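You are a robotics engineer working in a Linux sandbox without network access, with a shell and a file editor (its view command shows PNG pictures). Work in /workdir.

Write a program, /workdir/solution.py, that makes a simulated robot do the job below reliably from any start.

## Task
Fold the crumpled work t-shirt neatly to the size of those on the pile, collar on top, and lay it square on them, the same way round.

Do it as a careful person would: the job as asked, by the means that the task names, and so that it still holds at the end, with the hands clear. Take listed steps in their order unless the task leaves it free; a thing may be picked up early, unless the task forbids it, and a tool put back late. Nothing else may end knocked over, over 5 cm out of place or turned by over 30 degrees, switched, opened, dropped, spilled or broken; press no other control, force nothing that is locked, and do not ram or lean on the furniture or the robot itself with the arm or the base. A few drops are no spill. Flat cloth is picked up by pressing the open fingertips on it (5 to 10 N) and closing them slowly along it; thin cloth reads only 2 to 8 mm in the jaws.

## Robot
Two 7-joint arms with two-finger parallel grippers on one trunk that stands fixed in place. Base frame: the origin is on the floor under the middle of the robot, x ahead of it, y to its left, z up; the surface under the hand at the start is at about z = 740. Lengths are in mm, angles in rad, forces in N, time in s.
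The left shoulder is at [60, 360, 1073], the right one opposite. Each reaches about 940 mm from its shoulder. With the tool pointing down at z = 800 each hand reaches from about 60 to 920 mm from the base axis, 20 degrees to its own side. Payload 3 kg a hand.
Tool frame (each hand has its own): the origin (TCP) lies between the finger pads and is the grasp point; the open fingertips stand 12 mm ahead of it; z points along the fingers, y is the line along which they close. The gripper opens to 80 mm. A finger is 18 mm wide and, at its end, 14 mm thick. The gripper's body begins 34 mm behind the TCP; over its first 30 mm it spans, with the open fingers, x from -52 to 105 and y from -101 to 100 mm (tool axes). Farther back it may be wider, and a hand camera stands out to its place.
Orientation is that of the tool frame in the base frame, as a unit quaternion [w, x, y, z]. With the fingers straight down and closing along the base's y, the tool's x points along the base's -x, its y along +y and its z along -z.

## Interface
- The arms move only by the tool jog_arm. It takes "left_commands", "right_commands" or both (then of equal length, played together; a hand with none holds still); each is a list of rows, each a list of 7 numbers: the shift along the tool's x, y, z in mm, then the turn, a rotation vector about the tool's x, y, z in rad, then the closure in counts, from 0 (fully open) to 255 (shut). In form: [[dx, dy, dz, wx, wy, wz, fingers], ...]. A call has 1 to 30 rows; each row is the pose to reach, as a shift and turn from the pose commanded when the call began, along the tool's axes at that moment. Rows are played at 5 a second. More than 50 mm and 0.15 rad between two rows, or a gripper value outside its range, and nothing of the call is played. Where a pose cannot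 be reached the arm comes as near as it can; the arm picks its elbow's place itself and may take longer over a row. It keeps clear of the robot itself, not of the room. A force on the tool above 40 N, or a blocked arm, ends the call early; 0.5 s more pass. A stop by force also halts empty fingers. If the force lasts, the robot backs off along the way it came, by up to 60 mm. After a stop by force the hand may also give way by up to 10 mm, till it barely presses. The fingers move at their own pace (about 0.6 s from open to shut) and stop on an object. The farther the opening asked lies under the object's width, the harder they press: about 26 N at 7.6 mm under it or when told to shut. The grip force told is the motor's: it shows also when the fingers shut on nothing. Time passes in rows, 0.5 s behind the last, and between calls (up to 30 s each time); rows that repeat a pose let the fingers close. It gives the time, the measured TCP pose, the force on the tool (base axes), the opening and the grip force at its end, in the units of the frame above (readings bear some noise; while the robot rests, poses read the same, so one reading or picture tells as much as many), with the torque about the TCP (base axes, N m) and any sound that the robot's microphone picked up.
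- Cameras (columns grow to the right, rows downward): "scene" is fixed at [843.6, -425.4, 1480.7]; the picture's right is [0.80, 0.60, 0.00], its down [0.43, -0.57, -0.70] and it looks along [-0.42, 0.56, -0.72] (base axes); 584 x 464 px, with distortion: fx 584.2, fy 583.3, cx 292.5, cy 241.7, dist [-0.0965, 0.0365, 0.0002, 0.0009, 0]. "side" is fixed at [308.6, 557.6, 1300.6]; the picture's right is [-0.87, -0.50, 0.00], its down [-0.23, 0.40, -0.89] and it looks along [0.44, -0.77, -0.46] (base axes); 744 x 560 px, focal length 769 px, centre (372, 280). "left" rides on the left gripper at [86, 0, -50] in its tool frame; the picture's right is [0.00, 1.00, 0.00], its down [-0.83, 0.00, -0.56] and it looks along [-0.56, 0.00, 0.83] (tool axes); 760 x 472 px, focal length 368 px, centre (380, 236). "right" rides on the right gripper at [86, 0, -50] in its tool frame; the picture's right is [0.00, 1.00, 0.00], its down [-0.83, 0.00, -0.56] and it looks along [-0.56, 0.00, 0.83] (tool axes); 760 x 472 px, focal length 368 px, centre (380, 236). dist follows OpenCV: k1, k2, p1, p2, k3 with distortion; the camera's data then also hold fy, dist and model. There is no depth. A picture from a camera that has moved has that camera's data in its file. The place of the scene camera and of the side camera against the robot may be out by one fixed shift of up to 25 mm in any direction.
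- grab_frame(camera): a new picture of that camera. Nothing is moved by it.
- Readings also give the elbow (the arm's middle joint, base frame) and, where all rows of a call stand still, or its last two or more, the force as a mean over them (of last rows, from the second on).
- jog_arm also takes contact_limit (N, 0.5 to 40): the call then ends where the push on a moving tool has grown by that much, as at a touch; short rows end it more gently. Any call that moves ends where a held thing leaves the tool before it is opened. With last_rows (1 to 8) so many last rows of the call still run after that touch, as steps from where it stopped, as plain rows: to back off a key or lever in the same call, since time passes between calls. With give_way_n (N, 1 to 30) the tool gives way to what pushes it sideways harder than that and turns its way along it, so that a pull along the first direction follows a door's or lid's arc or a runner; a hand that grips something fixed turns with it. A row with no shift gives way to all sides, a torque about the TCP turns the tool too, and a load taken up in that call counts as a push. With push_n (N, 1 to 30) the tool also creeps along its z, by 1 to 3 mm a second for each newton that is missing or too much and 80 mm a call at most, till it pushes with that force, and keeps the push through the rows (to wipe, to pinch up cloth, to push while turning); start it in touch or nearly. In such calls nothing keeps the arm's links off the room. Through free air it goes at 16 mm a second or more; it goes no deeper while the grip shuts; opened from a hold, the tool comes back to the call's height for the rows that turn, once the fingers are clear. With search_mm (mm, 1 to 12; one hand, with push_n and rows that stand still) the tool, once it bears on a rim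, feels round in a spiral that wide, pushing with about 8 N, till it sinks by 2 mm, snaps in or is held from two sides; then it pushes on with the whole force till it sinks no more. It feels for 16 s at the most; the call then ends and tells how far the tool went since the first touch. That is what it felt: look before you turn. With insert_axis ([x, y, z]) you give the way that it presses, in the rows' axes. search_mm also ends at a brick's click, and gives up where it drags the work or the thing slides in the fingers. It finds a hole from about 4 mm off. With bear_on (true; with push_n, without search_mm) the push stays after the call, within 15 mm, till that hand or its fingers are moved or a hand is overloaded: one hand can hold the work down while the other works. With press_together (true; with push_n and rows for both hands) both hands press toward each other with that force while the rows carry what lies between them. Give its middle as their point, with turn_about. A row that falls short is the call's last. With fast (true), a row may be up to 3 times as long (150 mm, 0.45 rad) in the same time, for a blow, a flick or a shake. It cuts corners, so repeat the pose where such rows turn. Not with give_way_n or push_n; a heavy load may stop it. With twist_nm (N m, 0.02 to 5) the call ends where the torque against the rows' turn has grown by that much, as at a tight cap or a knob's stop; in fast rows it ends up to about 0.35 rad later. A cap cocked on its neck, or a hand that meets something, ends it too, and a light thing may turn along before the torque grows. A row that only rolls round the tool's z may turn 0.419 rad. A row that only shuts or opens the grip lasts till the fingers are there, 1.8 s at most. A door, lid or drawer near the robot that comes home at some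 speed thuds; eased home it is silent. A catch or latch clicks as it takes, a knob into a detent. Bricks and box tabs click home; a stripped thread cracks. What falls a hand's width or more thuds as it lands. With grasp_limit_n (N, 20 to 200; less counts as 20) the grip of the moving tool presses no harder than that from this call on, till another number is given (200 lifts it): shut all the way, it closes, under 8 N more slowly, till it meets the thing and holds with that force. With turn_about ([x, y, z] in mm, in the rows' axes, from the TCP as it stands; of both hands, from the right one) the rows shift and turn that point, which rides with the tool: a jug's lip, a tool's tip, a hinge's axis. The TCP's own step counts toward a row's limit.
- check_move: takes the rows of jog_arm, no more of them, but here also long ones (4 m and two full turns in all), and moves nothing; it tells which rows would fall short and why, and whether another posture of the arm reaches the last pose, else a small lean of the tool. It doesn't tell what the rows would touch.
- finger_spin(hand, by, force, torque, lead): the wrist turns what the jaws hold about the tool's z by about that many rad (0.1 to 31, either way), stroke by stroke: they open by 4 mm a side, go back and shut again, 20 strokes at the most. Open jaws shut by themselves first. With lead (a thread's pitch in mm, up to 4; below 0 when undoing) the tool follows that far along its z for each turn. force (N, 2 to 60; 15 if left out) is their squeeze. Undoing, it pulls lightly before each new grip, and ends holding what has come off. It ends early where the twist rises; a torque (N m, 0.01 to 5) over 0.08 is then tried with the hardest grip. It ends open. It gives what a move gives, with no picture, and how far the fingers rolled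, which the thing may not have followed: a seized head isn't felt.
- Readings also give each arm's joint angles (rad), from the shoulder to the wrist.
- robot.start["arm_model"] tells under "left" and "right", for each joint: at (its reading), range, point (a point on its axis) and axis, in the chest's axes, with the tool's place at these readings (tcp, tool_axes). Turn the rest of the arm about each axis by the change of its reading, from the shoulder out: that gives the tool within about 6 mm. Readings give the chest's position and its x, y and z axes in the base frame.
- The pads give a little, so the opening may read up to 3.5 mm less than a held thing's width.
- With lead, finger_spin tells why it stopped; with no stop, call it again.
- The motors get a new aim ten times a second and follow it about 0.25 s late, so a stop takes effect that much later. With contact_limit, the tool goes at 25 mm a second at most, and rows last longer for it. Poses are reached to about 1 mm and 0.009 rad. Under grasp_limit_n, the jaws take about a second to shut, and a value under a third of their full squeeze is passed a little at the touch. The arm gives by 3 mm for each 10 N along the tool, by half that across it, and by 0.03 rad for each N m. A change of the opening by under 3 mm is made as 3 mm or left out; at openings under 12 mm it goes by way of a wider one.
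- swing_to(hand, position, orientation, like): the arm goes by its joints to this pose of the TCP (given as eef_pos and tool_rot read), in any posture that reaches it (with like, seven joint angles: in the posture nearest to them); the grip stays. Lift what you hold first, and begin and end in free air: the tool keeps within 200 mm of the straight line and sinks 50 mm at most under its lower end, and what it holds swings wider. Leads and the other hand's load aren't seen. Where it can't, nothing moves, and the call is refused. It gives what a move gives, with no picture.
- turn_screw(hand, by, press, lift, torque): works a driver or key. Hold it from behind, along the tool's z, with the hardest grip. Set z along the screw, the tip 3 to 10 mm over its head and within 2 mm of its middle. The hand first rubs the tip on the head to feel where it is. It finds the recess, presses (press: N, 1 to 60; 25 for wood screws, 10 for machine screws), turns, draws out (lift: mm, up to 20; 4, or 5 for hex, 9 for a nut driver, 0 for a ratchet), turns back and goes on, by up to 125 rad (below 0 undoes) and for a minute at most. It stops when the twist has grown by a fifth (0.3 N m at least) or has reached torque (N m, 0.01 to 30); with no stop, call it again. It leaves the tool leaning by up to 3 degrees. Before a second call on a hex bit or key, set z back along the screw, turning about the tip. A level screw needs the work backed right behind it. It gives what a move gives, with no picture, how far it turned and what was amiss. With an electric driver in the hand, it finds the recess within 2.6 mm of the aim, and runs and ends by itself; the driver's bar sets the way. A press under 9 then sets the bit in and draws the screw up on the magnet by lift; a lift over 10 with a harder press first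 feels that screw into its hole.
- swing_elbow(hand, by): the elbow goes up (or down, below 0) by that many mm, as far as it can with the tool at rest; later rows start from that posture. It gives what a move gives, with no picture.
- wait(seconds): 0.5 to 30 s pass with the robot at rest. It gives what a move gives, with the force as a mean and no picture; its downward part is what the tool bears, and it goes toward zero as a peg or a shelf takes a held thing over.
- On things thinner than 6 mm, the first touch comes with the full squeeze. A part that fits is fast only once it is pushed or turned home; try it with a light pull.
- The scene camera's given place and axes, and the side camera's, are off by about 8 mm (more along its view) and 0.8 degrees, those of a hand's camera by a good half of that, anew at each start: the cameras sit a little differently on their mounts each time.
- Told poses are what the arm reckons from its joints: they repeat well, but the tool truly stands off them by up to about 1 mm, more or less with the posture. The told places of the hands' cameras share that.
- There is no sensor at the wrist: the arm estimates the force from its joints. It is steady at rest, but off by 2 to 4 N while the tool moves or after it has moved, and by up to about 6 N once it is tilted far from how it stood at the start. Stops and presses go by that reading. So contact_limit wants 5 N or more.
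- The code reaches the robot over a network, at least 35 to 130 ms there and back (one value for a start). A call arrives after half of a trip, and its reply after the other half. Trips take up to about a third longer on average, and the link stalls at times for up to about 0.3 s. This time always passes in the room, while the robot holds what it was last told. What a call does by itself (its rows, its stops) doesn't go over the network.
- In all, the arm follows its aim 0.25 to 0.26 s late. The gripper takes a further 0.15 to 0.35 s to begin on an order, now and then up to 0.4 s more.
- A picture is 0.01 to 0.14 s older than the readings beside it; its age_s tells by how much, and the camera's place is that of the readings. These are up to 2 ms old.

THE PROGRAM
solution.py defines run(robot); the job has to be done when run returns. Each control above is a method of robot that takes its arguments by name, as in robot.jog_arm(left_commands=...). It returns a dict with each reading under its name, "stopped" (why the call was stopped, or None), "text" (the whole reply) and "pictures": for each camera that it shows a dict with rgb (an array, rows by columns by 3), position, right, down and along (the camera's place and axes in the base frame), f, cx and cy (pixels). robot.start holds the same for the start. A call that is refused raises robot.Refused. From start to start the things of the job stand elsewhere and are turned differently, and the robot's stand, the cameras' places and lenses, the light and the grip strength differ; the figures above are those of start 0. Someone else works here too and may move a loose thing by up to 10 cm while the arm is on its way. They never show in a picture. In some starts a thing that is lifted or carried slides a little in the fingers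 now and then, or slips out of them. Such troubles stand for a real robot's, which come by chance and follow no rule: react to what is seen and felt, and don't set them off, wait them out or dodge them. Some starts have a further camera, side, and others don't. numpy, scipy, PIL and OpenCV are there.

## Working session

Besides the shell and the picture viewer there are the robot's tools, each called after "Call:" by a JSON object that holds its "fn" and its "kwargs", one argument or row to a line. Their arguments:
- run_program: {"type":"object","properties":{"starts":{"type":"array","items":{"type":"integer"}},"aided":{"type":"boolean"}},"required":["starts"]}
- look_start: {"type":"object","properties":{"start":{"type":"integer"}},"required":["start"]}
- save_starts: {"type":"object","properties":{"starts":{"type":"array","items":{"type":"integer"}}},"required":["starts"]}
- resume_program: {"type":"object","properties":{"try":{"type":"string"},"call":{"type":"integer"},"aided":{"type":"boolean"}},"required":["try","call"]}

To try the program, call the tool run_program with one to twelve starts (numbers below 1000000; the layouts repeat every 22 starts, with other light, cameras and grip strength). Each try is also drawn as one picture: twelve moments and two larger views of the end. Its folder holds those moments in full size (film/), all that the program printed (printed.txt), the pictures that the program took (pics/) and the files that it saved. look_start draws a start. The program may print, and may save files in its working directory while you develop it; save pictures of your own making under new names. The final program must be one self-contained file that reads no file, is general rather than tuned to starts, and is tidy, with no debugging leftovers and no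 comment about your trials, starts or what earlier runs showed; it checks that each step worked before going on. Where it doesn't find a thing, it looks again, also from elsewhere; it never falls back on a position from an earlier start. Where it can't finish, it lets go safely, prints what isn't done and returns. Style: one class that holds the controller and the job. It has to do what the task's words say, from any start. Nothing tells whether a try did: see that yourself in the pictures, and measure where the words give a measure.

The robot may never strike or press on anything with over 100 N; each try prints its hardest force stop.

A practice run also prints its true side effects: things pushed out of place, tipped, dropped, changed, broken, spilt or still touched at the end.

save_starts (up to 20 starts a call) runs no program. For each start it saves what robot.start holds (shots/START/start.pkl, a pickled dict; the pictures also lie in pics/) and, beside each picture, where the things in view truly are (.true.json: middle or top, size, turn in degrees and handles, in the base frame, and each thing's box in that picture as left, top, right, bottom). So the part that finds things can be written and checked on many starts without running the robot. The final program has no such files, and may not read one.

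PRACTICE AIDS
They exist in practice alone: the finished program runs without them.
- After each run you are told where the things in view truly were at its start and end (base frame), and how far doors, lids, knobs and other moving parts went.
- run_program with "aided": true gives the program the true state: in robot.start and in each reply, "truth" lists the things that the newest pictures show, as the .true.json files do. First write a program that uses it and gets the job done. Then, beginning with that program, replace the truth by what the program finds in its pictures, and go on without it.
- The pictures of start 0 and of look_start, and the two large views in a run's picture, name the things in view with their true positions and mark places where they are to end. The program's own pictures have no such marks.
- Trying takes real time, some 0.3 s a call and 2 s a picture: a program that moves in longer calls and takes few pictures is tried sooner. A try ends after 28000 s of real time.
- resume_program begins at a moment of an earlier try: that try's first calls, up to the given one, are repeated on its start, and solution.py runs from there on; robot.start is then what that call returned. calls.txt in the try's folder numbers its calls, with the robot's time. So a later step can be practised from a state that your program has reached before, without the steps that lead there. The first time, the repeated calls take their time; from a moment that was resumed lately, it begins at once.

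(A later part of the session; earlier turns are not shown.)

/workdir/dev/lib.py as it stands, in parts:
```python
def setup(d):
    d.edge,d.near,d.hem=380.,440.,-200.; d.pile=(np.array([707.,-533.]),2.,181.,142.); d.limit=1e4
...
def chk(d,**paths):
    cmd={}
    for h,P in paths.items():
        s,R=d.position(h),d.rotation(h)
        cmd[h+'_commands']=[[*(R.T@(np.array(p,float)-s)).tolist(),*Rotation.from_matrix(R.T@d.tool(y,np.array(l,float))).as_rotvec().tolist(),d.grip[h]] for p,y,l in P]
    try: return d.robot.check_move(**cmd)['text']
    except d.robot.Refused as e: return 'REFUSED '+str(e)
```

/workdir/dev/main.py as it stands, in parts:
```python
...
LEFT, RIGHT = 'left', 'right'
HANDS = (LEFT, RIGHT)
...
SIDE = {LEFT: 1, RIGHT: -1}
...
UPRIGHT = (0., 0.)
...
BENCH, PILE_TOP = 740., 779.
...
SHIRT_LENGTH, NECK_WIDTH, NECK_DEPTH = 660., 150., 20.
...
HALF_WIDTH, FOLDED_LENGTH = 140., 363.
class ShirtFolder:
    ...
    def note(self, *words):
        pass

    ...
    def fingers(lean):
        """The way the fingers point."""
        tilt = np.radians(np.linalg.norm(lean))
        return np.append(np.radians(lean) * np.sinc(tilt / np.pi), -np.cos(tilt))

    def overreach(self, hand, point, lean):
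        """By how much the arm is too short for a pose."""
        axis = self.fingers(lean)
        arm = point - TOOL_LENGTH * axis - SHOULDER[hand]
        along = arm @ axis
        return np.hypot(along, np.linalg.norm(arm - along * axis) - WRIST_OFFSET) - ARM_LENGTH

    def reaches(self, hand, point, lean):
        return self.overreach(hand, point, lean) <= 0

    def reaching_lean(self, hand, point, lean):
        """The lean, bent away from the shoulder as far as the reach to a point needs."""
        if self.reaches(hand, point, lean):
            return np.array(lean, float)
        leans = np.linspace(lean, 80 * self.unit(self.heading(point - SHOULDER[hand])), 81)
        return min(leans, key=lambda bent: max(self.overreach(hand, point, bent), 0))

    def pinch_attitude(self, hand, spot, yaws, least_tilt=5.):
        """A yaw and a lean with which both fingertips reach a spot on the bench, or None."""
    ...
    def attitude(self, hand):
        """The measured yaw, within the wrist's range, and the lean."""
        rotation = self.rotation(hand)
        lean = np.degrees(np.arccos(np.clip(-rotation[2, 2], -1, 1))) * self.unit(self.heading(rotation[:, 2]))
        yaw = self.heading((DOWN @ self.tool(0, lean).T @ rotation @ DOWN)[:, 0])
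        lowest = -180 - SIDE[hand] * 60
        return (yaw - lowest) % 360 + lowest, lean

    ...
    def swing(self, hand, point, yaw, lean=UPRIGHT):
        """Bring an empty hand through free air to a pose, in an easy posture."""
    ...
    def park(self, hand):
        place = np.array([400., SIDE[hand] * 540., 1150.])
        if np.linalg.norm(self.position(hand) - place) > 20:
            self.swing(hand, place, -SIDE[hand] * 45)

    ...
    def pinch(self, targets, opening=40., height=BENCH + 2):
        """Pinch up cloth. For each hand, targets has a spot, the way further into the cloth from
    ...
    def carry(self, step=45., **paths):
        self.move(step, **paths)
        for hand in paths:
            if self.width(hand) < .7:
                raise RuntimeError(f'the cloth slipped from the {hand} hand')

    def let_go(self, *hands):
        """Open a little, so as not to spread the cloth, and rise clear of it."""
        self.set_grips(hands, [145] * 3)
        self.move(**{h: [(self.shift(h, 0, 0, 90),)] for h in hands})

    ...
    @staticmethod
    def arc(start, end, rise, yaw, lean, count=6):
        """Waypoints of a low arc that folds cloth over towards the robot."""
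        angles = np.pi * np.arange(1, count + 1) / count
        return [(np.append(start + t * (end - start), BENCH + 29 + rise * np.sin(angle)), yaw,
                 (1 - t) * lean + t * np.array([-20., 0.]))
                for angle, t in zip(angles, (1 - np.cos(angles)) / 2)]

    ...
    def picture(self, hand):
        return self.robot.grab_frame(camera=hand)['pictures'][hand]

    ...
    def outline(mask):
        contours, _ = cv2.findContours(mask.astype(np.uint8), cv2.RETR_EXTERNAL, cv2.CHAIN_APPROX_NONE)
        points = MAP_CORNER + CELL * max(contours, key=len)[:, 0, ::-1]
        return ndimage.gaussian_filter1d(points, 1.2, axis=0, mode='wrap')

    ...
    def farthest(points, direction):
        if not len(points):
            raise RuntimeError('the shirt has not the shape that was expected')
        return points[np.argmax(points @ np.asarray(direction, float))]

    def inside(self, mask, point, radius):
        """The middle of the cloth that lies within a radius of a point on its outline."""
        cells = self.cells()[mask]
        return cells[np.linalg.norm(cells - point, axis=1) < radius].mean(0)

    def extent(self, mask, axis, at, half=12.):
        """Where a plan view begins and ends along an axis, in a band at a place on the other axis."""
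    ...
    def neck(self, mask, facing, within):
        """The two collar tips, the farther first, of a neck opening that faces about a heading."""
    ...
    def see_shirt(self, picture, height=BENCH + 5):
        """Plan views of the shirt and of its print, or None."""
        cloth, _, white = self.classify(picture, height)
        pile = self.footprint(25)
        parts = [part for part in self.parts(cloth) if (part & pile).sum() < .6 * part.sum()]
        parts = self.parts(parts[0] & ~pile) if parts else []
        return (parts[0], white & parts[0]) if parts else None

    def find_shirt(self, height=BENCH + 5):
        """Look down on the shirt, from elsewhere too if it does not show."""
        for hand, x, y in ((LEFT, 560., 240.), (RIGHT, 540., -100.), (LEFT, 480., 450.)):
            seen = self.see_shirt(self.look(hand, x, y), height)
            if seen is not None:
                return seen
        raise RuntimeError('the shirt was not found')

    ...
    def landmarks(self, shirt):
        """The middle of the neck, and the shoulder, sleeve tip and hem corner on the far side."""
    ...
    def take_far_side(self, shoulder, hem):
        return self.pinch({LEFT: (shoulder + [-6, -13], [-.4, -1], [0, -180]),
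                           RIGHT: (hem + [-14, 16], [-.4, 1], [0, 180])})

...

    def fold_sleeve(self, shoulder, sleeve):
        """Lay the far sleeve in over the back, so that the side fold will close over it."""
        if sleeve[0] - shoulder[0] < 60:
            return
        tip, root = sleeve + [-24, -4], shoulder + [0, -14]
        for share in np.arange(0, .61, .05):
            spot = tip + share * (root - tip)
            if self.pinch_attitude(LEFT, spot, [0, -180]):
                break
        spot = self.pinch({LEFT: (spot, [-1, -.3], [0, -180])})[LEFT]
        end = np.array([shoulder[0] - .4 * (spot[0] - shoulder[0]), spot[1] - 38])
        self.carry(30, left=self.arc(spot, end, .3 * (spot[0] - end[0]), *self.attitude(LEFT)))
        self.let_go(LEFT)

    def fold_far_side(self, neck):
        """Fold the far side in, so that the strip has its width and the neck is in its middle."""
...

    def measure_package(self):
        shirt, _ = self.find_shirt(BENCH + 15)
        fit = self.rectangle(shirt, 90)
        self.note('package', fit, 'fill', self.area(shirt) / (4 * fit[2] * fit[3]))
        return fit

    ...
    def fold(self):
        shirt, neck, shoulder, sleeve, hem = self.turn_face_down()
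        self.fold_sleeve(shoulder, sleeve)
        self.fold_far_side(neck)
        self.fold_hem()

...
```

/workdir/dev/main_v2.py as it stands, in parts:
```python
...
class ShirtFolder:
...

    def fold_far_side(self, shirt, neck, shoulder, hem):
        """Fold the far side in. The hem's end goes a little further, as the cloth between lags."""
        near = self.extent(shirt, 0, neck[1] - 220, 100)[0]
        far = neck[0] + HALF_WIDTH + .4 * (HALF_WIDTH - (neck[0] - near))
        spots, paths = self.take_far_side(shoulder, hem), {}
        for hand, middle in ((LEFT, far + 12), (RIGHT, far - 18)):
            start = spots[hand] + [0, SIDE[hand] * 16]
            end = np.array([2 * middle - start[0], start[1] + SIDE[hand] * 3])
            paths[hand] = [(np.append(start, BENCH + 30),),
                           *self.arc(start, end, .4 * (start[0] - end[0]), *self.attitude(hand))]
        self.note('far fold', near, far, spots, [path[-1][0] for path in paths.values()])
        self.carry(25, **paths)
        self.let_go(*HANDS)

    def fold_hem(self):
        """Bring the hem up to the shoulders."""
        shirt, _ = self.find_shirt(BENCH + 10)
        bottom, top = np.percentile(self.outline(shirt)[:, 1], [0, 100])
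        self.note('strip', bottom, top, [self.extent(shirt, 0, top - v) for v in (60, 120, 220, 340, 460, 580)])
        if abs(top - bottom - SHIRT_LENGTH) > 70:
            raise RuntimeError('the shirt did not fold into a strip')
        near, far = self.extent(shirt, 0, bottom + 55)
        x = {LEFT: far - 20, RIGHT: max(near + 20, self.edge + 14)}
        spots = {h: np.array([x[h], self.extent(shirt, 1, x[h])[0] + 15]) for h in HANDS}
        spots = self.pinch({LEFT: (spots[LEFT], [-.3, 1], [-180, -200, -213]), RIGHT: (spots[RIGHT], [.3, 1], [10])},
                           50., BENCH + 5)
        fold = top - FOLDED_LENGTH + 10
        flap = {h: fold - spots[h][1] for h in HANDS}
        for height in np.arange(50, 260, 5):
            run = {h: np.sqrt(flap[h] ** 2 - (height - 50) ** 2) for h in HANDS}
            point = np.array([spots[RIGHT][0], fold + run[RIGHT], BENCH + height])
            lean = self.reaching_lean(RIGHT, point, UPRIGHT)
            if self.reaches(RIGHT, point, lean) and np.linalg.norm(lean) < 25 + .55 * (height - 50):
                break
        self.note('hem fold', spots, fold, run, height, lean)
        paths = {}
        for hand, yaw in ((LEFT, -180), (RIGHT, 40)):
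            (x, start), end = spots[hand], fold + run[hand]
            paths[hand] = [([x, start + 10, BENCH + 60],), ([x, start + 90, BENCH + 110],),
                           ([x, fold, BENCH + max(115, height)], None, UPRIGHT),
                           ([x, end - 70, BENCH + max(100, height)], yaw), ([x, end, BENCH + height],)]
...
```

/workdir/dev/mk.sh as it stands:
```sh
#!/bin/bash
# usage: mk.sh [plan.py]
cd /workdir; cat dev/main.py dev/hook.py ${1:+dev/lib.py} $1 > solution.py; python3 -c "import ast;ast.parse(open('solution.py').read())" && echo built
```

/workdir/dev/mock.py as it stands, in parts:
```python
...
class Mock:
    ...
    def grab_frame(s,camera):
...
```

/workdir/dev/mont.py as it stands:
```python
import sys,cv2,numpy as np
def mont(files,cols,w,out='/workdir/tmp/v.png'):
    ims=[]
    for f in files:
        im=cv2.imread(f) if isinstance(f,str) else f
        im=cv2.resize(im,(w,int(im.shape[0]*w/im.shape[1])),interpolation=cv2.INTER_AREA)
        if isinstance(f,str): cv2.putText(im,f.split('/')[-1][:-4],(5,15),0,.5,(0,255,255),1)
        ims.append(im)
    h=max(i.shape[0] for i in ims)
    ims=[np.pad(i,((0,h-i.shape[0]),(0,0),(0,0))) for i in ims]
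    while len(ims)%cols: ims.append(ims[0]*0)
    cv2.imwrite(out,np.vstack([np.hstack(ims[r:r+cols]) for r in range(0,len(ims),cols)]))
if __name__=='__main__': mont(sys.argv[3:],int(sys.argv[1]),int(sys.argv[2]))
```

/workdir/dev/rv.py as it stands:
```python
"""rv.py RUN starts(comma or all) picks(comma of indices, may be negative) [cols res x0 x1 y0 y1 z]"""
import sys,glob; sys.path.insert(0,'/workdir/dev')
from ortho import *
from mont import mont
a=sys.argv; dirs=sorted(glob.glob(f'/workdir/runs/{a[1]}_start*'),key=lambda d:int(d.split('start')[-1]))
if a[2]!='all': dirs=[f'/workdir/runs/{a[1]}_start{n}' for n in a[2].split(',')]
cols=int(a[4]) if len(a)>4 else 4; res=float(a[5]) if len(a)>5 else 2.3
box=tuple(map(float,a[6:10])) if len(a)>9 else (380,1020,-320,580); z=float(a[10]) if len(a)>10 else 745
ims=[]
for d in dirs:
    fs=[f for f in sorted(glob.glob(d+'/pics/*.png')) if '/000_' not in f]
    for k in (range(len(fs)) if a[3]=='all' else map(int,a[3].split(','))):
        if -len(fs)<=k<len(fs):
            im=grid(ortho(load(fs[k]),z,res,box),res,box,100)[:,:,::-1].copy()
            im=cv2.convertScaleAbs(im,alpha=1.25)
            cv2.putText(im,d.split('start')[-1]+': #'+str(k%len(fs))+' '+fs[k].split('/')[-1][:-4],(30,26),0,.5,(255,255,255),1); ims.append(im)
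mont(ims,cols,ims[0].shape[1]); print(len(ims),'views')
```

```bash
cd /workdir && cat > dev/p4.py <<'EOF'
def plan(d):
    setup(d)
    U=d.unit
    for xr,xl,y in ((464,700,-165),(504,735,-140),(548,755,-140),(592,795,-110)):
      for ly,lt in ((-90,20),(-60,20),(-213,32)):
        ll=lt*U(ly if ly>-100 else ly+180)
        pl=np.array([xl,y,745.])-12*d.fingers(ll); pr=np.array([xr,y,745.])-12*d.fingers((0,20.))
        if not d.reaches(LEFT,pl,ll): d.note('no reach',xl,y,ly,d.overreach(LEFT,pl,ll)); continue
        d.park(RIGHT)
        d.swing(LEFT,pl+[0,0,120],ly,ll); d.swing(RIGHT,pr+[0,0,120],90,(0,20.))
        PL=[(pl,ly,ll)];PR=[(pr,90,(0,20.))]
        for t in np.linspace(0,1,21)[1:]:
            z=790+70*np.sin(np.pi*t); yy=y+560*t
            a=np.array([xl,yy,z]); b=np.array([xr,yy,z])
            e=min(1,2*t); l2=(1-e)*ll+e*np.array([0,-15.])
            PL.append((a,ly+e*((-90 if ly>-100 else -180)-ly),d.reaching_lean(LEFT,a,l2))); PR.append((b,90,d.reaching_lean(RIGHT,b,(0,20.))))
        d.note(xr,xl,y,ly,'Rlean',[p[2] for p in PR[-5:]],chk(d,left=PL,right=PR).replace('\n',' | ')[:500])
EOF
dev/mk.sh dev/p4.py
```

```text
built
```

Call:
{"fn": "resume_program", "kwargs": {
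  "try": "045_start18",
  "call": 88,
  "aided": true
}}

```text
start 18: the program ran to its end; ended at 225 s after 20 calls; force stops 0; side effects: none; picture: runs/053_start18/film.png
truly, at the start (base frame, mm): blue work t-shirt middle [530.0, -9.0, 752.0], its own corners (two of the hem, then the upper outer ends) [[483.0, -266.0, 741.0], [630.0, -139.0, 742.0], [595.0, 147.0, 744.0], [510.0, -218.0, 741.0]], the middle of its top edge [632.0, 127.0, 742.0], 33% lying open; folded work t-shirt middle [716.0, -528.0, 769.0], turned -87.0 degrees
truly, at the end (base frame, mm): blue work t-shirt middle [609.0, 162.0, 746.0], its own corners (two of the hem, then the upper outer ends) [[790.0, -206.0, 742.0], [518.0, -181.0, 746.0], [528.0, 342.0, 749.0], [913.0, 326.0, 747.0]], the middle of its top edge [581.0, 455.0, 742.0], 76% lying open; folded work t-shirt middle [716.0, -528.0, 769.0], turned -87.0 degrees; folded work t-shirt middle [721.0, -533.0, 749.0], turned -90.0 degrees
EXC 225 RuntimeError('the right hand did not reach [ 548. -144.  876.]')
```

```bash
cd /workdir && cut -c1-600 runs/053_start18/log.txt
```

```text
188 no reach 700 -165 -90 2.63
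193 464 700 -165 -60 Rlean [[0 20] [0 20] [0 20] [0 20] [3.3 24]] every row is in reach
200 464 700 -165 -213 Rlean [[0 20] [0 20] [0 20] [0 20] [3.3 24]] every row is in reach
200 no reach 735 -140 -90 17.2
210 504 735 -140 -60 Rlean [[0 20] [0 20] [1.05 21] [8.64 30] [21 46]] every row is in reach
216 swing refused right [504 -144 876] 90 [0 20]
219   . swing l:[730 -137 875] F[0, -4, 1] w79.9 r:[501 -157 886] F[0, -4, -1] w79.9  right hand out of reach, approached as far as the arm can: row 11 (row 11: the arm would meet the other arm; short by 17.0 mm and 0.035 rad)
219 504 735 -140 -213 Rlean [[0 20] [0 20] [1.05 21] [8.64 30] [21 46]] every row is in reach
219 no reach 755 -140 -90 34
219 no reach 755 -140 -60 12.75
222 swing refused right [548 -144 876] 90 [0 20]
225   . swing l:[750 -135 875] F[4, -1, 0] w79.9 r:[540 -166 891] F[-2, -4, -1] w79.9  right hand out of reach, approached as far as the arm can: row 12 (row 12: the arm would meet the other arm; short by 28.0 mm and 0.052 rad)
Traceback (most recent call last):
  File "solution.py", line 195, in swing
    self.state = self.robot.swing_to(hand=hand, position=point.tolist(), orientation=[w, x, y, z],
                 ~~~~~~~~~~~~~~~~~~~^^^^^^^^^^^^^^^^^^^^^^^^^^^^^^^^^^^^^^^^^^^^^^^^^^^^^^^^^^^^^^
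Refused: it found no way there; nothing moved

During handling of the above exception, another exception occurred:

Traceback (most recent call last):
  File "solution.py", line 844, in run
    try: plan(d); print('ok',round(d.state['clock']),round(time.time()-d.t0))
         ~~~~^^^
  File "solution.py", line 883, in plan
    d.swing(LEFT,pl+[0,0,120],ly,ll); d.swing(RIGHT,pr+[0,0,120],90,(0,20.))
                                      ~~~~~~~^^^^^^^^^^^^^^^^^^^^^^^^^^^^^^^
  File "solution.py", line 199, in swing
    self.move(**{hand: [(point, yaw, lean)]})
    ~~~~~~~~~^^^^^^^^^^^^^^^^^^^^^^^^^^^^^^^^
  File "solution.py", line 178, in move
    raise RuntimeError(f'the {hand} hand did not reach {part[-1][hand][0].round()}')
RuntimeError: the right hand did not reach [ 548. -144.  876.]
```

```bash
cd /workdir && cat > dev/p4.py <<'EOF'
def plan(d):
    setup(d)
    U=d.unit
    for xr,xl,y in ((464,700,-190),(504,735,-180),(548,755,-170),(592,780,-140)):
      for ly,lt in ((-213,20),(-213,34)):
        ll=lt*U(ly if ly>-100 else ly+180)
        pl=np.array([xl,y,745.])-12*d.fingers(ll)
        if not d.reaches(LEFT,pl,ll): d.note('no reach',xl,y,ly,d.overreach(LEFT,pl,ll)); continue
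        d.park(RIGHT)
        d.swing(LEFT,pl+[0,0,120],ly,ll)
        d.swing(RIGHT,[xr,y-150,900],225,30*U(45))
        for ry,rt in ((232,35),(232,28),(215,30),(200,30)):
            rl=rt*U(ry-180); pr=np.array([xr,y,745.])-12*d.fingers(rl)
            PL=[(pl+[0,0,120],ly,ll)]*6+[(pl,ly,ll)];PR=[(pr+[k,0,120],ry,rl) for k in (0,10,20,30,40,0)]+[(pr,ry,rl)]
            for t in np.linspace(0,1,21)[1:]:
                z=790+70*np.sin(np.pi*t); yy=y+560*t
                a=np.array([xl,yy,z]); b=np.array([xr,yy,z])
                e=min(1,2*t); l2=(1-e)*ll+e*np.array([0,-15.])
                PL.append((a,ly+e*(-180-ly),d.reaching_lean(LEFT,a,l2))); PR.append((b,ry,d.reaching_lean(RIGHT,b,rl)))
            d.note(xr,xl,y,ly,lt,'R',ry,rt,[p[2] for p in PR[-2:]],chk(d,left=PL,right=PR).replace('\n',' | ')[:500])
EOF
dev/mk.sh dev/p4.py
```

```text
built
```

Call:
{"fn": "resume_program", "kwargs": {
  "try": "045_start18",
  "call": 88,
  "aided": true
}}

```text
start 18: the program ran to its end; ended at 225 s after 27 calls; force stops 0; side effects: none; picture: runs/054_start18/film.png
truly, at the start (base frame, mm): blue work t-shirt middle [530.0, -9.0, 752.0], its own corners (two of the hem, then the upper outer ends) [[483.0, -266.0, 741.0], [630.0, -139.0, 742.0], [595.0, 147.0, 744.0], [510.0, -218.0, 741.0]], the middle of its top edge [632.0, 127.0, 742.0], 33% lying open; folded work t-shirt middle [716.0, -528.0, 769.0], turned -87.0 degrees
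truly, at the end (base frame, mm): blue work t-shirt middle [609.0, 162.0, 746.0], its own corners (two of the hem, then the upper outer ends) [[790.0, -206.0, 742.0], [518.0, -181.0, 746.0], [528.0, 342.0, 749.0], [913.0, 326.0, 747.0]], the middle of its top edge [581.0, 455.0, 742.0], 76% lying open; folded work t-shirt middle [716.0, -528.0, 769.0], turned -87.0 degrees; folded work t-shirt middle [721.0, -533.0, 749.0], turned -90.0 degrees
ok 225 53
```

```bash
cd /workdir && cut -c1-600 runs/054_start18/log.txt
```

```text
197 464 700 -190 -213 20 R 232 35 [[22 28] [22 28]] right hand would fall short: row 3, 4, 5 (row 3: the arm would meet the other arm; short by 9.0 mm and 0.0 rad; another posture of the arm reaches the last pose)
197 464 700 -190 -213 20 R 232 28 [[17.24 22] [17.24 22]] right hand would fall short: row 2, 3, 4, 5 (row 2: the arm would meet the other arm; short by 9.0 mm and 0.0 rad; no clear posture reaches the last pose from here; it does with the tool turned by [0.489, 0.035, 0.175] rad about the base axes)
197 464 700 -190 -213 20 R 215 30 [[25 17.21] [25 17.21]] right hand would fall short: row 2, 3, 4, 5 (row 2: the arm would meet the other arm; short by 6.0 mm and 0.0 rad; another posture of the arm reaches the last pose)
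197 464 700 -190 -213 20 R 200 30 [[28 10.26] [28 10.26]] right hand would fall short: row 3, 4, 5 (row 3: the arm would meet the other arm; short by 10.0 mm and 0.0 rad; another posture of the arm reaches the last pose)
207 464 700 -190 -213 34 R 232 35 [[22 28] [22 28]] right hand would fall short: row 2, 3, 4, 5 (row 2: the arm would meet the other arm; short by 5.0 mm and 0.0 rad; another posture of the arm reaches the last pose)
207 464 700 -190 -213 34 R 232 28 [[17.24 22] [17.24 22]] every row is in reach
207 464 700 -190 -213 34 R 215 30 [[25 17.21] [25 17.21]] every row is in reach
207 464 700 -190 -213 34 R 200 30 [[28 10.26] [28 10.26]] every row is in reach
207 no reach 735 -180 -213 15.75
216 504 735 -180 -213 34 R 232 35 [[22 28] [22 28]] every row is in reach
216 504 735 -180 -213 34 R 232 28 [[17.24 22] [17.24 22]] every row is in reach
216 504 735 -180 -213 34 R 215 30 [[25 17.21] [25 17.21]] every row is in reach
216 504 735 -180 -213 34 R 200 30 [[28 10.26] [29 14.64]] every row is in reach
216 no reach 755 -170 -213 25
225 548 755 -170 -213 34 R 232 35 [[22 28] [29 40]] right hand would fall short: row 8, 9, 10, 11 (row 8: the arm would meet the other arm; short by 13.0 mm and 0.0 rad; another posture of the arm reaches the last pose)
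225 548 755 -170 -213 34 R 232 28 [[17.58 23] [28 41]] right hand would fall short: row 1, 2, 3, 4, 5, 6, 7, 8 (row 1: the arm would meet the other arm; short by 48.0 mm and 0.035 rad; another posture of the arm reaches the last pose)
225 548 755 -170 -213 34 R 215 30 [[25 18.43] [33 38]] right hand would fall short: row 9, 10, 11 (row 9: the arm would meet the other arm; short by 12.0 mm and 0.0 rad; another posture of the arm reaches the last pose)
225 548 755 -170 -213 34 R 200 30 [[30 15.86] [36 37]] right hand would fall short: row 4, 5 (row 4: the arm would meet the other arm; short by 4.0 mm and 0.0 rad; another posture of the arm reaches the last pose)
225 no reach 780 -140 -213 27
225 no reach 780 -140 -213 0.44
```

```bash
cd /workdir && cp dev/main.py dev/main_v3.py && python3 - <<'EOF'
import re
s=open('dev/main.py').read()
a=s.index('    def fold_sleeve(self'); b=s.index('    def measure_package(self')
new='''    def fold_far_side(self, shirt, neck, shoulder, hem):
        """Fold the far side in, so that the strip has its width and the neck is in its middle.
        Returns the x of the fold."""
        near = self.extent(shirt, 0, neck[1] - 220, 100)[0]
        fold = neck[0] + HALF_WIDTH + .5 * (HALF_WIDTH - (neck[0] - near))
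        spots, paths = self.take_far_side(shoulder, hem), {}
        for hand, middle in ((LEFT, fold + 16), (RIGHT, fold + 10)):
            start = spots[hand] + [0, SIDE[hand] * 14]
            end = np.array([min(2 * middle - start[0], start[0] - 60), start[1]])
            paths[hand] = [(np.append(start, BENCH + 30),),
                           *self.arc(start, end, .35 * (start[0] - end[0]), *self.attitude(hand), -20)]
        self.note('far fold', near, fold, spots, [path[-1][0] for path in paths.values()])
        self.carry(25, **paths)
        self.let_go(*HANDS)
        return fold

    def fold_sleeve(self, fold, neck, sleeve):
        """Draw the far sleeve, which sticks out from the fold, over onto the back."""
        shirt, _ = self.find_shirt()
        points = self.outline(shirt)
        tip = self.farthest(points[points[:, 1] > neck[1] - 330], [1, .2])
        if tip[0] < fold + 25:
            return
        spot = self.inside(shirt, tip, 36)
        spot = self.pinch({LEFT: (spot, [-1, 0], [0, -180])})[LEFT]
        end = np.array([2 * fold - sleeve[0] + 28 + np.linalg.norm(spot - tip), sleeve[1] - 10])
        self.note('sleeve', tip, spot, end)
        self.carry(30, left=self.arc(spot, end, 70, *self.attitude(LEFT), 20))
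        self.let_go(LEFT)

    def fold_hem(self):
        """Bring the hem up to the shoulders."""
        shirt, _ = self.find_shirt(BENCH + 10)
        bottom, top = np.percentile(self.outline(shirt)[:, 1], [0, 100])
        self.note('strip', bottom, top, [self.extent(shirt, 0, top - v) for v in (60, 120, 220, 340, 460, 580)])
        if abs(top - bottom - SHIRT_LENGTH) > 70:
            raise RuntimeError('the shirt did not fold into a strip')
        near, far = self.extent(shirt, 0, bottom + 55)
        x = {LEFT: far - 22, RIGHT: max(near + 22, self.edge + 16)}
        spots = {h: np.array([x[h], self.extent(shirt, 1, x[h])[0] + 22]) for h in HANDS}
        for _ in range(10):
            if self.pinch_attitude(LEFT, spots[LEFT], [-213], 32):
                break
            spots[LEFT] += [-2, 6]
        spots = self.pinch({LEFT: (spots[LEFT], [-.5, 1], [-213], 32),
                            RIGHT: (spots[RIGHT], [.3, 1], [200], 30)}, 46., BENCH + 4)
        fold, paths = top - FOLDED_LENGTH, {}
        for hand, yaw, lean in ((LEFT, -180, UPRIGHT), (RIGHT, 215, (20, 14))):
            x, start = spots[hand]
            end = np.array([x, 2 * fold - start, BENCH + 50])
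            while not self.reaches(hand, end, self.reaching_lean(hand, end, lean)):
                end += [0, -4, 4]
            paths[hand] = [([x, start + 10, BENCH + 60],), ([x, start + 90, BENCH + 110],),
                           ([x, fold, BENCH + 125],), ([x, end[1] - 70, end[2] + 50], yaw, lean), (end,)]
        self.note('hem fold', spots, fold, [path[-1][0] for path in paths.values()])
        self.carry(30, **paths)
        self.let_go(*HANDS)

'''
s=s[:a]+new+s[b:]
s=s.replace('''    def arc(start, end, rise, yaw, lean, count=6):''','''    def arc(start, end, rise, yaw, lean, tilt, count=6):''').replace("t * np.array([-20., 0.]))","t * np.array([tilt, 0.]))")
s=s.replace('''        self.fold_sleeve(shoulder, sleeve)
        self.fold_far_side(neck)
''','''        self.fold_sleeve(self.fold_far_side(shirt, neck, shoulder, hem), neck, sleeve)
''')
open('dev/main.py','w').write(s)
EOF
cat > dev/p3.py <<'EOF'
def plan(d):
    setup(d)
    shirt,_=d.see_shirt(d.picture(LEFT)); neck,sh,sl,hem=d.landmarks(shirt)
    d.fold_sleeve(d.fold_far_side(shirt,neck,sh,hem),neck,sl); d.fold_hem(); d.measure_package()
    d.robot.grab_frame(camera='scene')
    d.swing(LEFT,[560,620,900],-90,(0,-35)); d.picture(LEFT)
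EOF
dev/mk.sh dev/p3.py
```

```text
built
```

Call:
{"fn": "resume_program", "kwargs": {
  "try": "045_start18",
  "call": 88,
  "aided": true
}}

```text
start 18: the program ran to its end; ended at 248 s after 25 calls; force stops 0; side effects: none; picture: runs/055_start18/film.png
truly, at the start (base frame, mm): blue work t-shirt middle [530.0, -9.0, 752.0], its own corners (two of the hem, then the upper outer ends) [[483.0, -266.0, 741.0], [630.0, -139.0, 742.0], [595.0, 147.0, 744.0], [510.0, -218.0, 741.0]], the middle of its top edge [632.0, 127.0, 742.0], 33% lying open; folded work t-shirt middle [716.0, -528.0, 769.0], turned -87.0 degrees
truly, at the end (base frame, mm): blue work t-shirt middle [572.0, 164.0, 749.0], its own corners (two of the hem, then the upper outer ends) [[634.0, -175.0, 758.0], [521.0, -180.0, 746.0], [528.0, 342.0, 749.0], [578.0, 302.0, 747.0]], the middle of its top edge [581.0, 456.0, 742.0], 56% lying open; folded work t-shirt middle [716.0, -528.0, 769.0], turned -87.0 degrees; folded work t-shirt middle [721.0, -533.0, 749.0], turned -90.0 degrees
EXC 248 RuntimeError('the left hand did not reach [ 689. -173.  760.]')
```

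```bash
cd /workdir && cut -c1-260 runs/055_start18/log.txt;  python3 dev/rv.py 055 18 2,3,4 3 1.3 380 900 -300 560
```

```text
188   T 1 [[790 -206 742] [518 -181 746] [528 342 749] [913 326 747]] neck [581 455 742] open 0.76 top 773 box 
188 neck [1.19 [[660 474] [512 466]]]
188 marks [585 470] 2.93 [784 416] [921 320] [816 -208] area 263544
195   . pinch l:[777 404 760] F[-1, -1, 1] w40.1 r:[800 -192 761] F[0, 0, 0] w40.1 
197   . pinch l:[777 404 756] F[-1, -1, 4] w40.1 r:[802 -192 755] F[-3, 0, 7] w40.1 
203   . pinch l:[778 403 755] F[-1, -2, 6] w2.6 r:[802 -191 755] F[-1, 0, 8] w3.1 
203 far fold 438 722 {left:[778 403] right:[802 -192]} [[697 417 769] [661 -206 769]]
206   . fold_far_side l:[697 417 766] F[0, -1, 3] w2.6 r:[661 -206 766] F[0, 3, 2] w2.9 
208   . let_go l:[696 418 765] F[-1, 1, 1] w34.6 r:[660 -206 765] F[-2, 0, 1] w34.8 
209   . let_go l:[697 418 854] F[-1, 1, -1] w34.6 r:[661 -207 855] F[-1, -2, 0] w34.8 
213   T 2 [[634 -175 757] [521 -180 746] [528 342 749] [819 320 751]] neck [581 456 742] open 0.6 top 775 box 
218   . pinch l:[816 297 760] F[-1, -1, 3] w39.6 r:[400 -540 1150] F[-1, -1, 0] w34.8 
219   . pinch l:[816 297 756] F[-1, 0, 4] w39.6 r:[400 -540 1150] F[-1, -1, 0] w34.8 
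226   . pinch l:[816 297 756] F[-2, 1, 7] w3.4 r:[400 -540 1150] F[-1, -1, 0] w34.8 
226 sleeve [837 298] [819 297] [569 310]
229   . fold_sleeve l:[568 310 767] F[3, -2, 0] w3.4 r:[400 -540 1150] F[-2, 0, -1] w34.8 
231   . let_go l:[568 310 767] F[2, -2, 0] w34.3 r:[400 -540 1150] F[-2, 0, -1] w34.8 
232   . let_go l:[568 310 856] F[0, -2, -1] w34.3 r:[401 -540 1150] F[0, 0, 0] w34.8 
235   T 3 [[634 -175 758] [521 -180 746] [528 342 749] [578 302 747]] neck [581 456 742] open 0.56 top 789 box 
235 strip -198 472 [[442 718] [442 738] [440 740] [438 738] [440 736] [446 720]]
240 swing refused right [462 -168 874] 200 [28 10.26]
245   . swing l:[689 -172 874] F[2, -2, -1] w34.3 r:[459 -182 885] F[0, -3, -2] w45.8  right hand out of reach, approached as far as the arm can: row 22 (row 22: the arm would meet the other arm; short by 17.0 mm and 0.105 rad)
248   . pinch l:[688 -173 790] F[0, -3, 0] w46.3 r:[462 -168 801] F[-2, -1, -1] w45.8  right hand out of reach, approached as far as the arm can: row 3 (row 3: joint 6 at its end (1 is at the shoulder); short by 11.0 mm and 0.0 rad)
Traceback (most recent call last):
  File "solution.py", line 839, in run
    try: plan(d); print('ok',round(d.state['clock']),round(time.time()-d.t0))
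         ~~~~^^^
  File "solution.py", line 872, in plan
    d.fold_sleeve(d.fold_far_side(shirt,neck,sh,hem),neck,sl); d.fold_hem(); d.measure_package()
                                                               ~~~~~~~~~~^^
  File "solution.py", line 639, in fold_hem
    spots = self.pinch({LEFT: (spots[LEFT], [-.5, 1], [-213], 32),
  File "solution.py", line 235, in pinch
    self.move(**{h: paths[h][2 if attempt else 1:] for h in hands})
    ~~~~~~~~~^^^^^^^^^^^^^^^^^^^^^^^^^^^^^^^^^^^^^^^^^^^^^^^^^^^^^^
  File "solution.py", line 178, in move
    raise RuntimeError(f'the {hand} hand did not reach {part[-1][hand][0].round()}')
RuntimeError: the left hand did not reach [ 689. -173.  760.]
2 views
```

View /workdir/tmp/v.png

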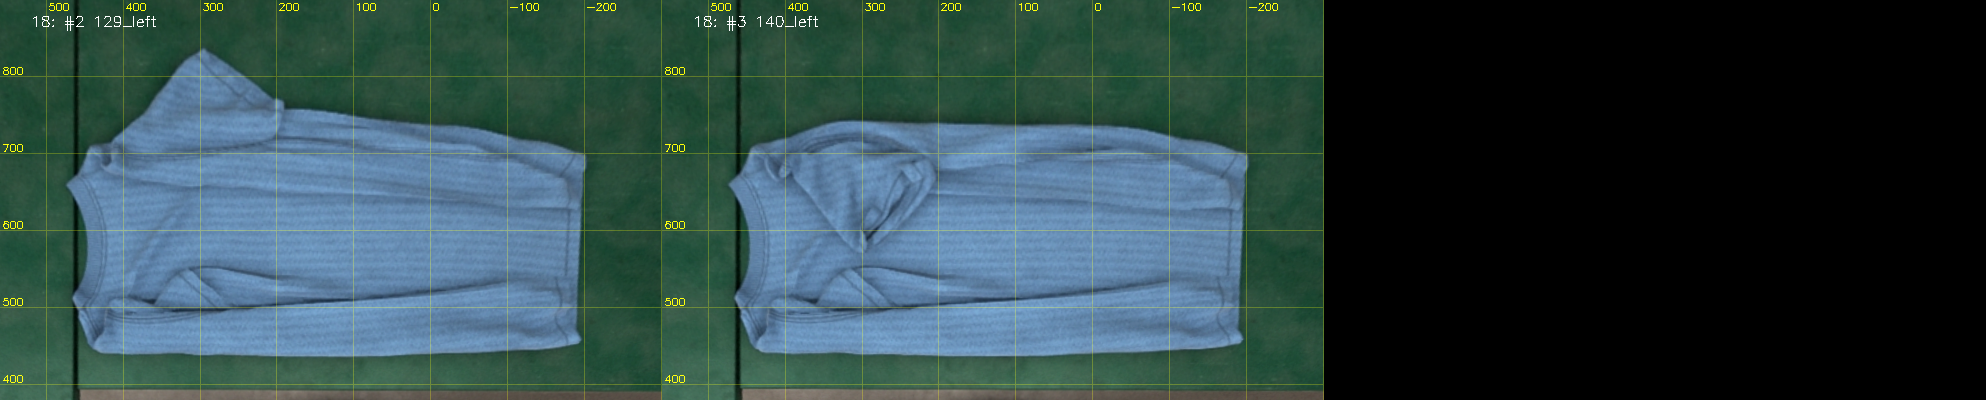

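```bash
cd /workdir && python3 - <<'EOF'
s=open('dev/main.py').read()
s=s.replace("((LEFT, fold + 16), (RIGHT, fold + 10))","((LEFT, fold + 10), (RIGHT, fold + 8))")
s=s.replace("2 * fold - sleeve[0] + 28 + np.linalg.norm(spot - tip)","2 * fold - sleeve[0] - 2 + np.linalg.norm(spot - tip)")
a=s.index("        for _ in range(10):\n            if self.pinch_attitude(LEFT, spots[LEFT], [-213], 32)"); b=s.index("        self.note('hem fold'")
s=s[:a]+'''        for _ in range(10):
            if self.pinch_attitude(LEFT, spots[LEFT], [-213]):
                break
            spots[LEFT] += [-2, 6]
        spots.update(self.pinch({LEFT: (spots[LEFT], [-.5, 1], [-213])}, 46., BENCH + 4))
        x, y = spots[LEFT]
        self.carry(20, left=[([x - 4, y + 10, BENCH + 45],), ([x - 12, y + 65, BENCH + 65], -190, (0, -22))])
        spots.update(self.pinch({RIGHT: (spots[RIGHT], [.3, 1], [215], 20)}, 46., BENCH + 4))
        fold, paths = top - FOLDED_LENGTH, {}
        for hand, yaw, lean, lead in ((LEFT, -180, (0, -10), 60), (RIGHT, 215, (16, 11), 0)):
            x, start = spots[hand]
            end = np.array([x, 2 * fold - start, BENCH + 50])
            while not self.reaches(hand, end, self.reaching_lean(hand, end, lean)):
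                end += [0, -4, 4]
            paths[hand] = [([x, start + 10 + lead, BENCH + 60],), ([x, start + 90 + .7 * lead, BENCH + 110],),
                           ([x, fold, BENCH + 125],), ([x, end[1] - 70, end[2] + 50], yaw, lean), (end,)]
'''+s[b:]
open('dev/main.py','w').write(s)
EOF
dev/mk.sh dev/p3.py
```

```text
built
```

Call:
{"fn": "resume_program", "kwargs": {
  "try": "045_start18",
  "call": 88,
  "aided": true
}}

```text
start 18: the program ran to its end; ended at 284 s after 39 calls; force stops 0; side effects: none; picture: runs/056_start18/film.png
truly, at the start (base frame, mm): blue work t-shirt middle [530.0, -9.0, 752.0], its own corners (two of the hem, then the upper outer ends) [[483.0, -266.0, 741.0], [630.0, -139.0, 742.0], [595.0, 147.0, 744.0], [510.0, -218.0, 741.0]], the middle of its top edge [632.0, 127.0, 742.0], 33% lying open; folded work t-shirt middle [716.0, -528.0, 769.0], turned -87.0 degrees
truly, at the end (base frame, mm): blue work t-shirt middle [567.0, 285.0, 756.0], its own corners (two of the hem, then the upper outer ends) [[627.0, 428.0, 765.0], [512.0, 372.0, 795.0], [529.0, 344.0, 745.0], [545.0, 302.0, 748.0]], the middle of its top edge [582.0, 456.0, 742.0], 28% lying open; spacer sleeve middle [611.0, 684.0, 765.0], turned -90.0 degrees; lens tray middle [685.0, 760.0, 746.0], turned -90.0 degrees
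ok 284 411
```

```bash
cd /workdir && cut -c1-260 runs/056_start18/log.txt | tail -32;  python3 dev/rv.py 056 18 2,3,4 3 1.3 380 900 -300 560
```

```text
188 marks [585 470] 2.93 [784 417] [921 320] [816 -208] area 263588
195   . pinch l:[776 403 759] F[-1, -1, 1] w40.1 r:[801 -191 760] F[-1, 0, 0] w40.1 
197   . pinch l:[777 403 755] F[-3, -1, 8] w39.8 r:[801 -191 755] F[-2, -1, 7] w40.1 
204   . pinch l:[778 403 755] F[0, 1, 7] w2.9 r:[802 -191 755] F[1, 2, 6] w3.6 
204 far fold 438 722 {left:[778 404] right:[802 -192]} [[685 418 769] [657 -206 769]]
207   . fold_far_side l:[685 417 765] F[-1, -3, 3] w2.6 r:[657 -205 765] F[-1, 3, 1] w3.4 
208   . let_go l:[684 418 764] F[-1, 1, 2] w34.6 r:[657 -207 765] F[0, 0, 0] w34.3 
210   . let_go l:[684 418 854] F[-1, 1, 0] w34.6 r:[657 -207 855] F[-2, 0, 0] w34.3 
214   T 2 [[628 -195 753] [519 -181 746] [528 342 749] [812 325 752]] neck [582 456 742] open 0.58 top 773 box 
218   . pinch l:[811 300 761] F[0, 0, 2] w39.6 r:[400 -540 1150] F[0, 1, 0] w34.3 
220   . pinch l:[812 300 756] F[-2, -1, 5] w39.6 r:[400 -540 1150] F[0, 1, 0] w34.3 
226   . pinch l:[813 301 756] F[-2, 0, 8] w3.6 r:[400 -540 1150] F[0, 1, 0] w34.3 
226 sleeve [831 302] [812 301] [538 310]
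230   . fold_sleeve l:[538 310 765] F[2, -1, 1] w3.4 r:[400 -540 1150] F[-1, 1, -1] w34.3 
231   . let_go l:[538 310 764] F[2, 0, 1] w34.3 r:[400 -540 1150] F[0, 0, -1] w34.3 
232   . let_go l:[538 309 854] F[0, -2, -2] w34.3 r:[400 -540 1150] F[0, 0, 0] w34.3 
236   T 3 [[629 -195 752] [519 -181 746] [529 342 748] [544 302 750]] neck [582 456 742] open 0.52 top 792 box 
236 strip -203 472 [[442 710] [442 714] [440 714] [436 716] [440 712] [444 704]]
243   . pinch l:[678 -176 762] F[1, -1, 0] w46.3 r:[400 -540 1150] F[0, 0, -1] w34.3 
244   . pinch l:[679 -177 759] F[-2, 1, 7] w46.3 r:[400 -540 1150] F[0, 0, -1] w34.3 
247   . pinch l:[680 -177 758] F[2, 0, 7] w3.4 r:[400 -540 1150] F[0, 0, -1] w34.3 
249   . fold_hem l:[666 -114 801] F[0, -1, 0] w3.4 r:[400 -540 1150] F[0, 0, -2] w34.3 
254   . pinch l:[667 -113 801] F[0, -1, 2] w3.4 r:[464 -168 761] F[0, -1, 0] w46.3 
255   . pinch l:[667 -113 802] F[0, -1, 2] w3.4 r:[466 -167 758] F[-2, -2, 4] w46.3 
262   . pinch l:[667 -113 802] F[0, -1, 1] w3.4 r:[466 -166 758] F[-2, -1, 6] w5.0 
262 hem fold {left:[680 -178] right:[468 -166]} 109 [[680 395 790] [468 383 790]]
267   . fold_hem l:[680 395 789] F[0, -1, 0] w3.4 r:[469 382 783] F[-1, -2, 0] w4.8 
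269   . let_go l:[680 395 789] F[0, -1, 0] w34.3 r:[470 382 784] F[-1, -2, -1] w34.8 
270   . let_go l:[681 395 878] F[0, 0, 0] w34.3 r:[470 381 873] F[0, -1, -2] w34.8 
279   T 4 [[627 428 765] [512 372 795] [529 344 745] [545 302 748]] neck [582 456 742] open 0.28 top 800 box [[708 131 746] [687 460 748] [439 448 752] [424 143 765]]
279 package [[577 298] 90 172 143] fill 0.92
284   T 5 [[627 428 765] [512 372 795] [529 344 745] [545 302 748]] neck [582 456 742] open 0.28 top 800 box [[708 131 746] [687 460 748] [439 448 752] [424 143 765]]
3 views
```

View /workdir/tmp/v.png

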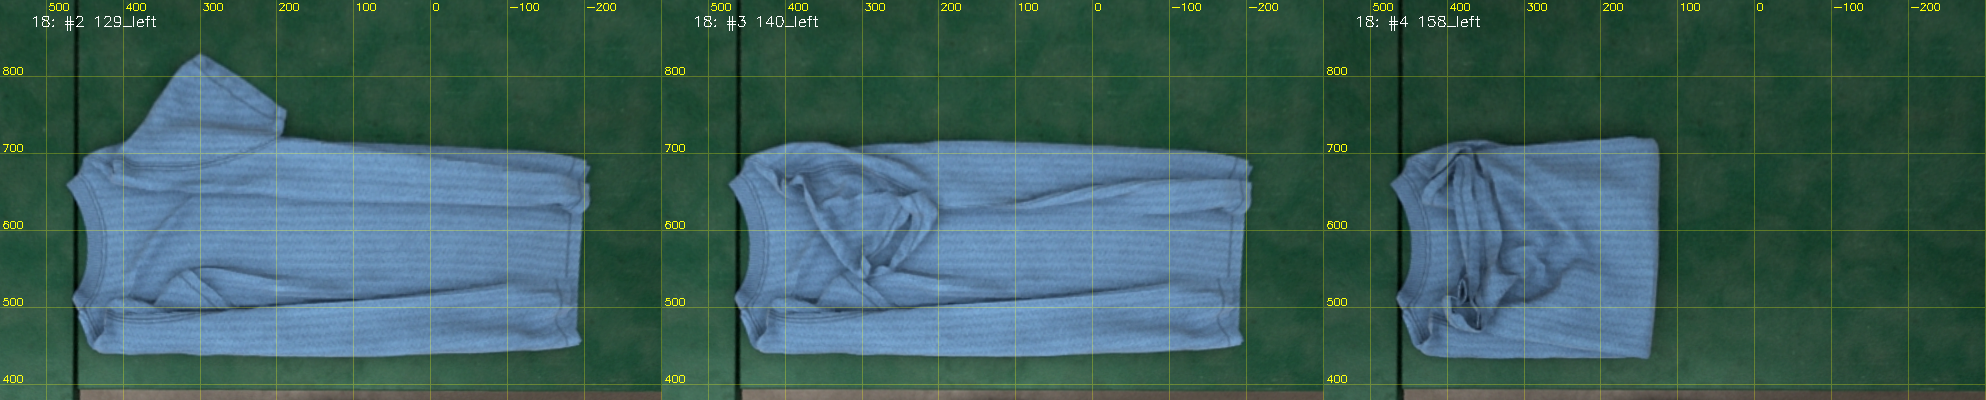

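```bash
cd /workdir && ls runs/056_start18/pics runs/056_start18/film; python3 - <<'EOF'
import cv2,glob,numpy as np
fs=sorted(glob.glob('/workdir/runs/056_start18/pics/*.png'))[-2:]
ims=[cv2.imread(f) for f in fs]
h=600
ims=[cv2.convertScaleAbs(cv2.resize(i,(int(i.shape[1]*h/i.shape[0]),h)),alpha=1.3) for i in ims]
cv2.imwrite('/workdir/tmp/v.png',np.hstack(ims))
EOF
```

```text
runs/056_start18/film:
00_188s.png
01_204s.png
02_204s.png
03_217s.png
04_230s.png
05_243s.png
06_243s.png
07_262s.png
08_279s.png
09_279s.png
10_279s.png
11_284s.png

runs/056_start18/pics:
116_left.json
116_left.png
117_left.json
117_left.png
129_left.json
129_left.png
140_left.json
140_left.png
158_left.json
158_left.png
159_scene.json
159_scene.png
161_left.json
161_left.png
```

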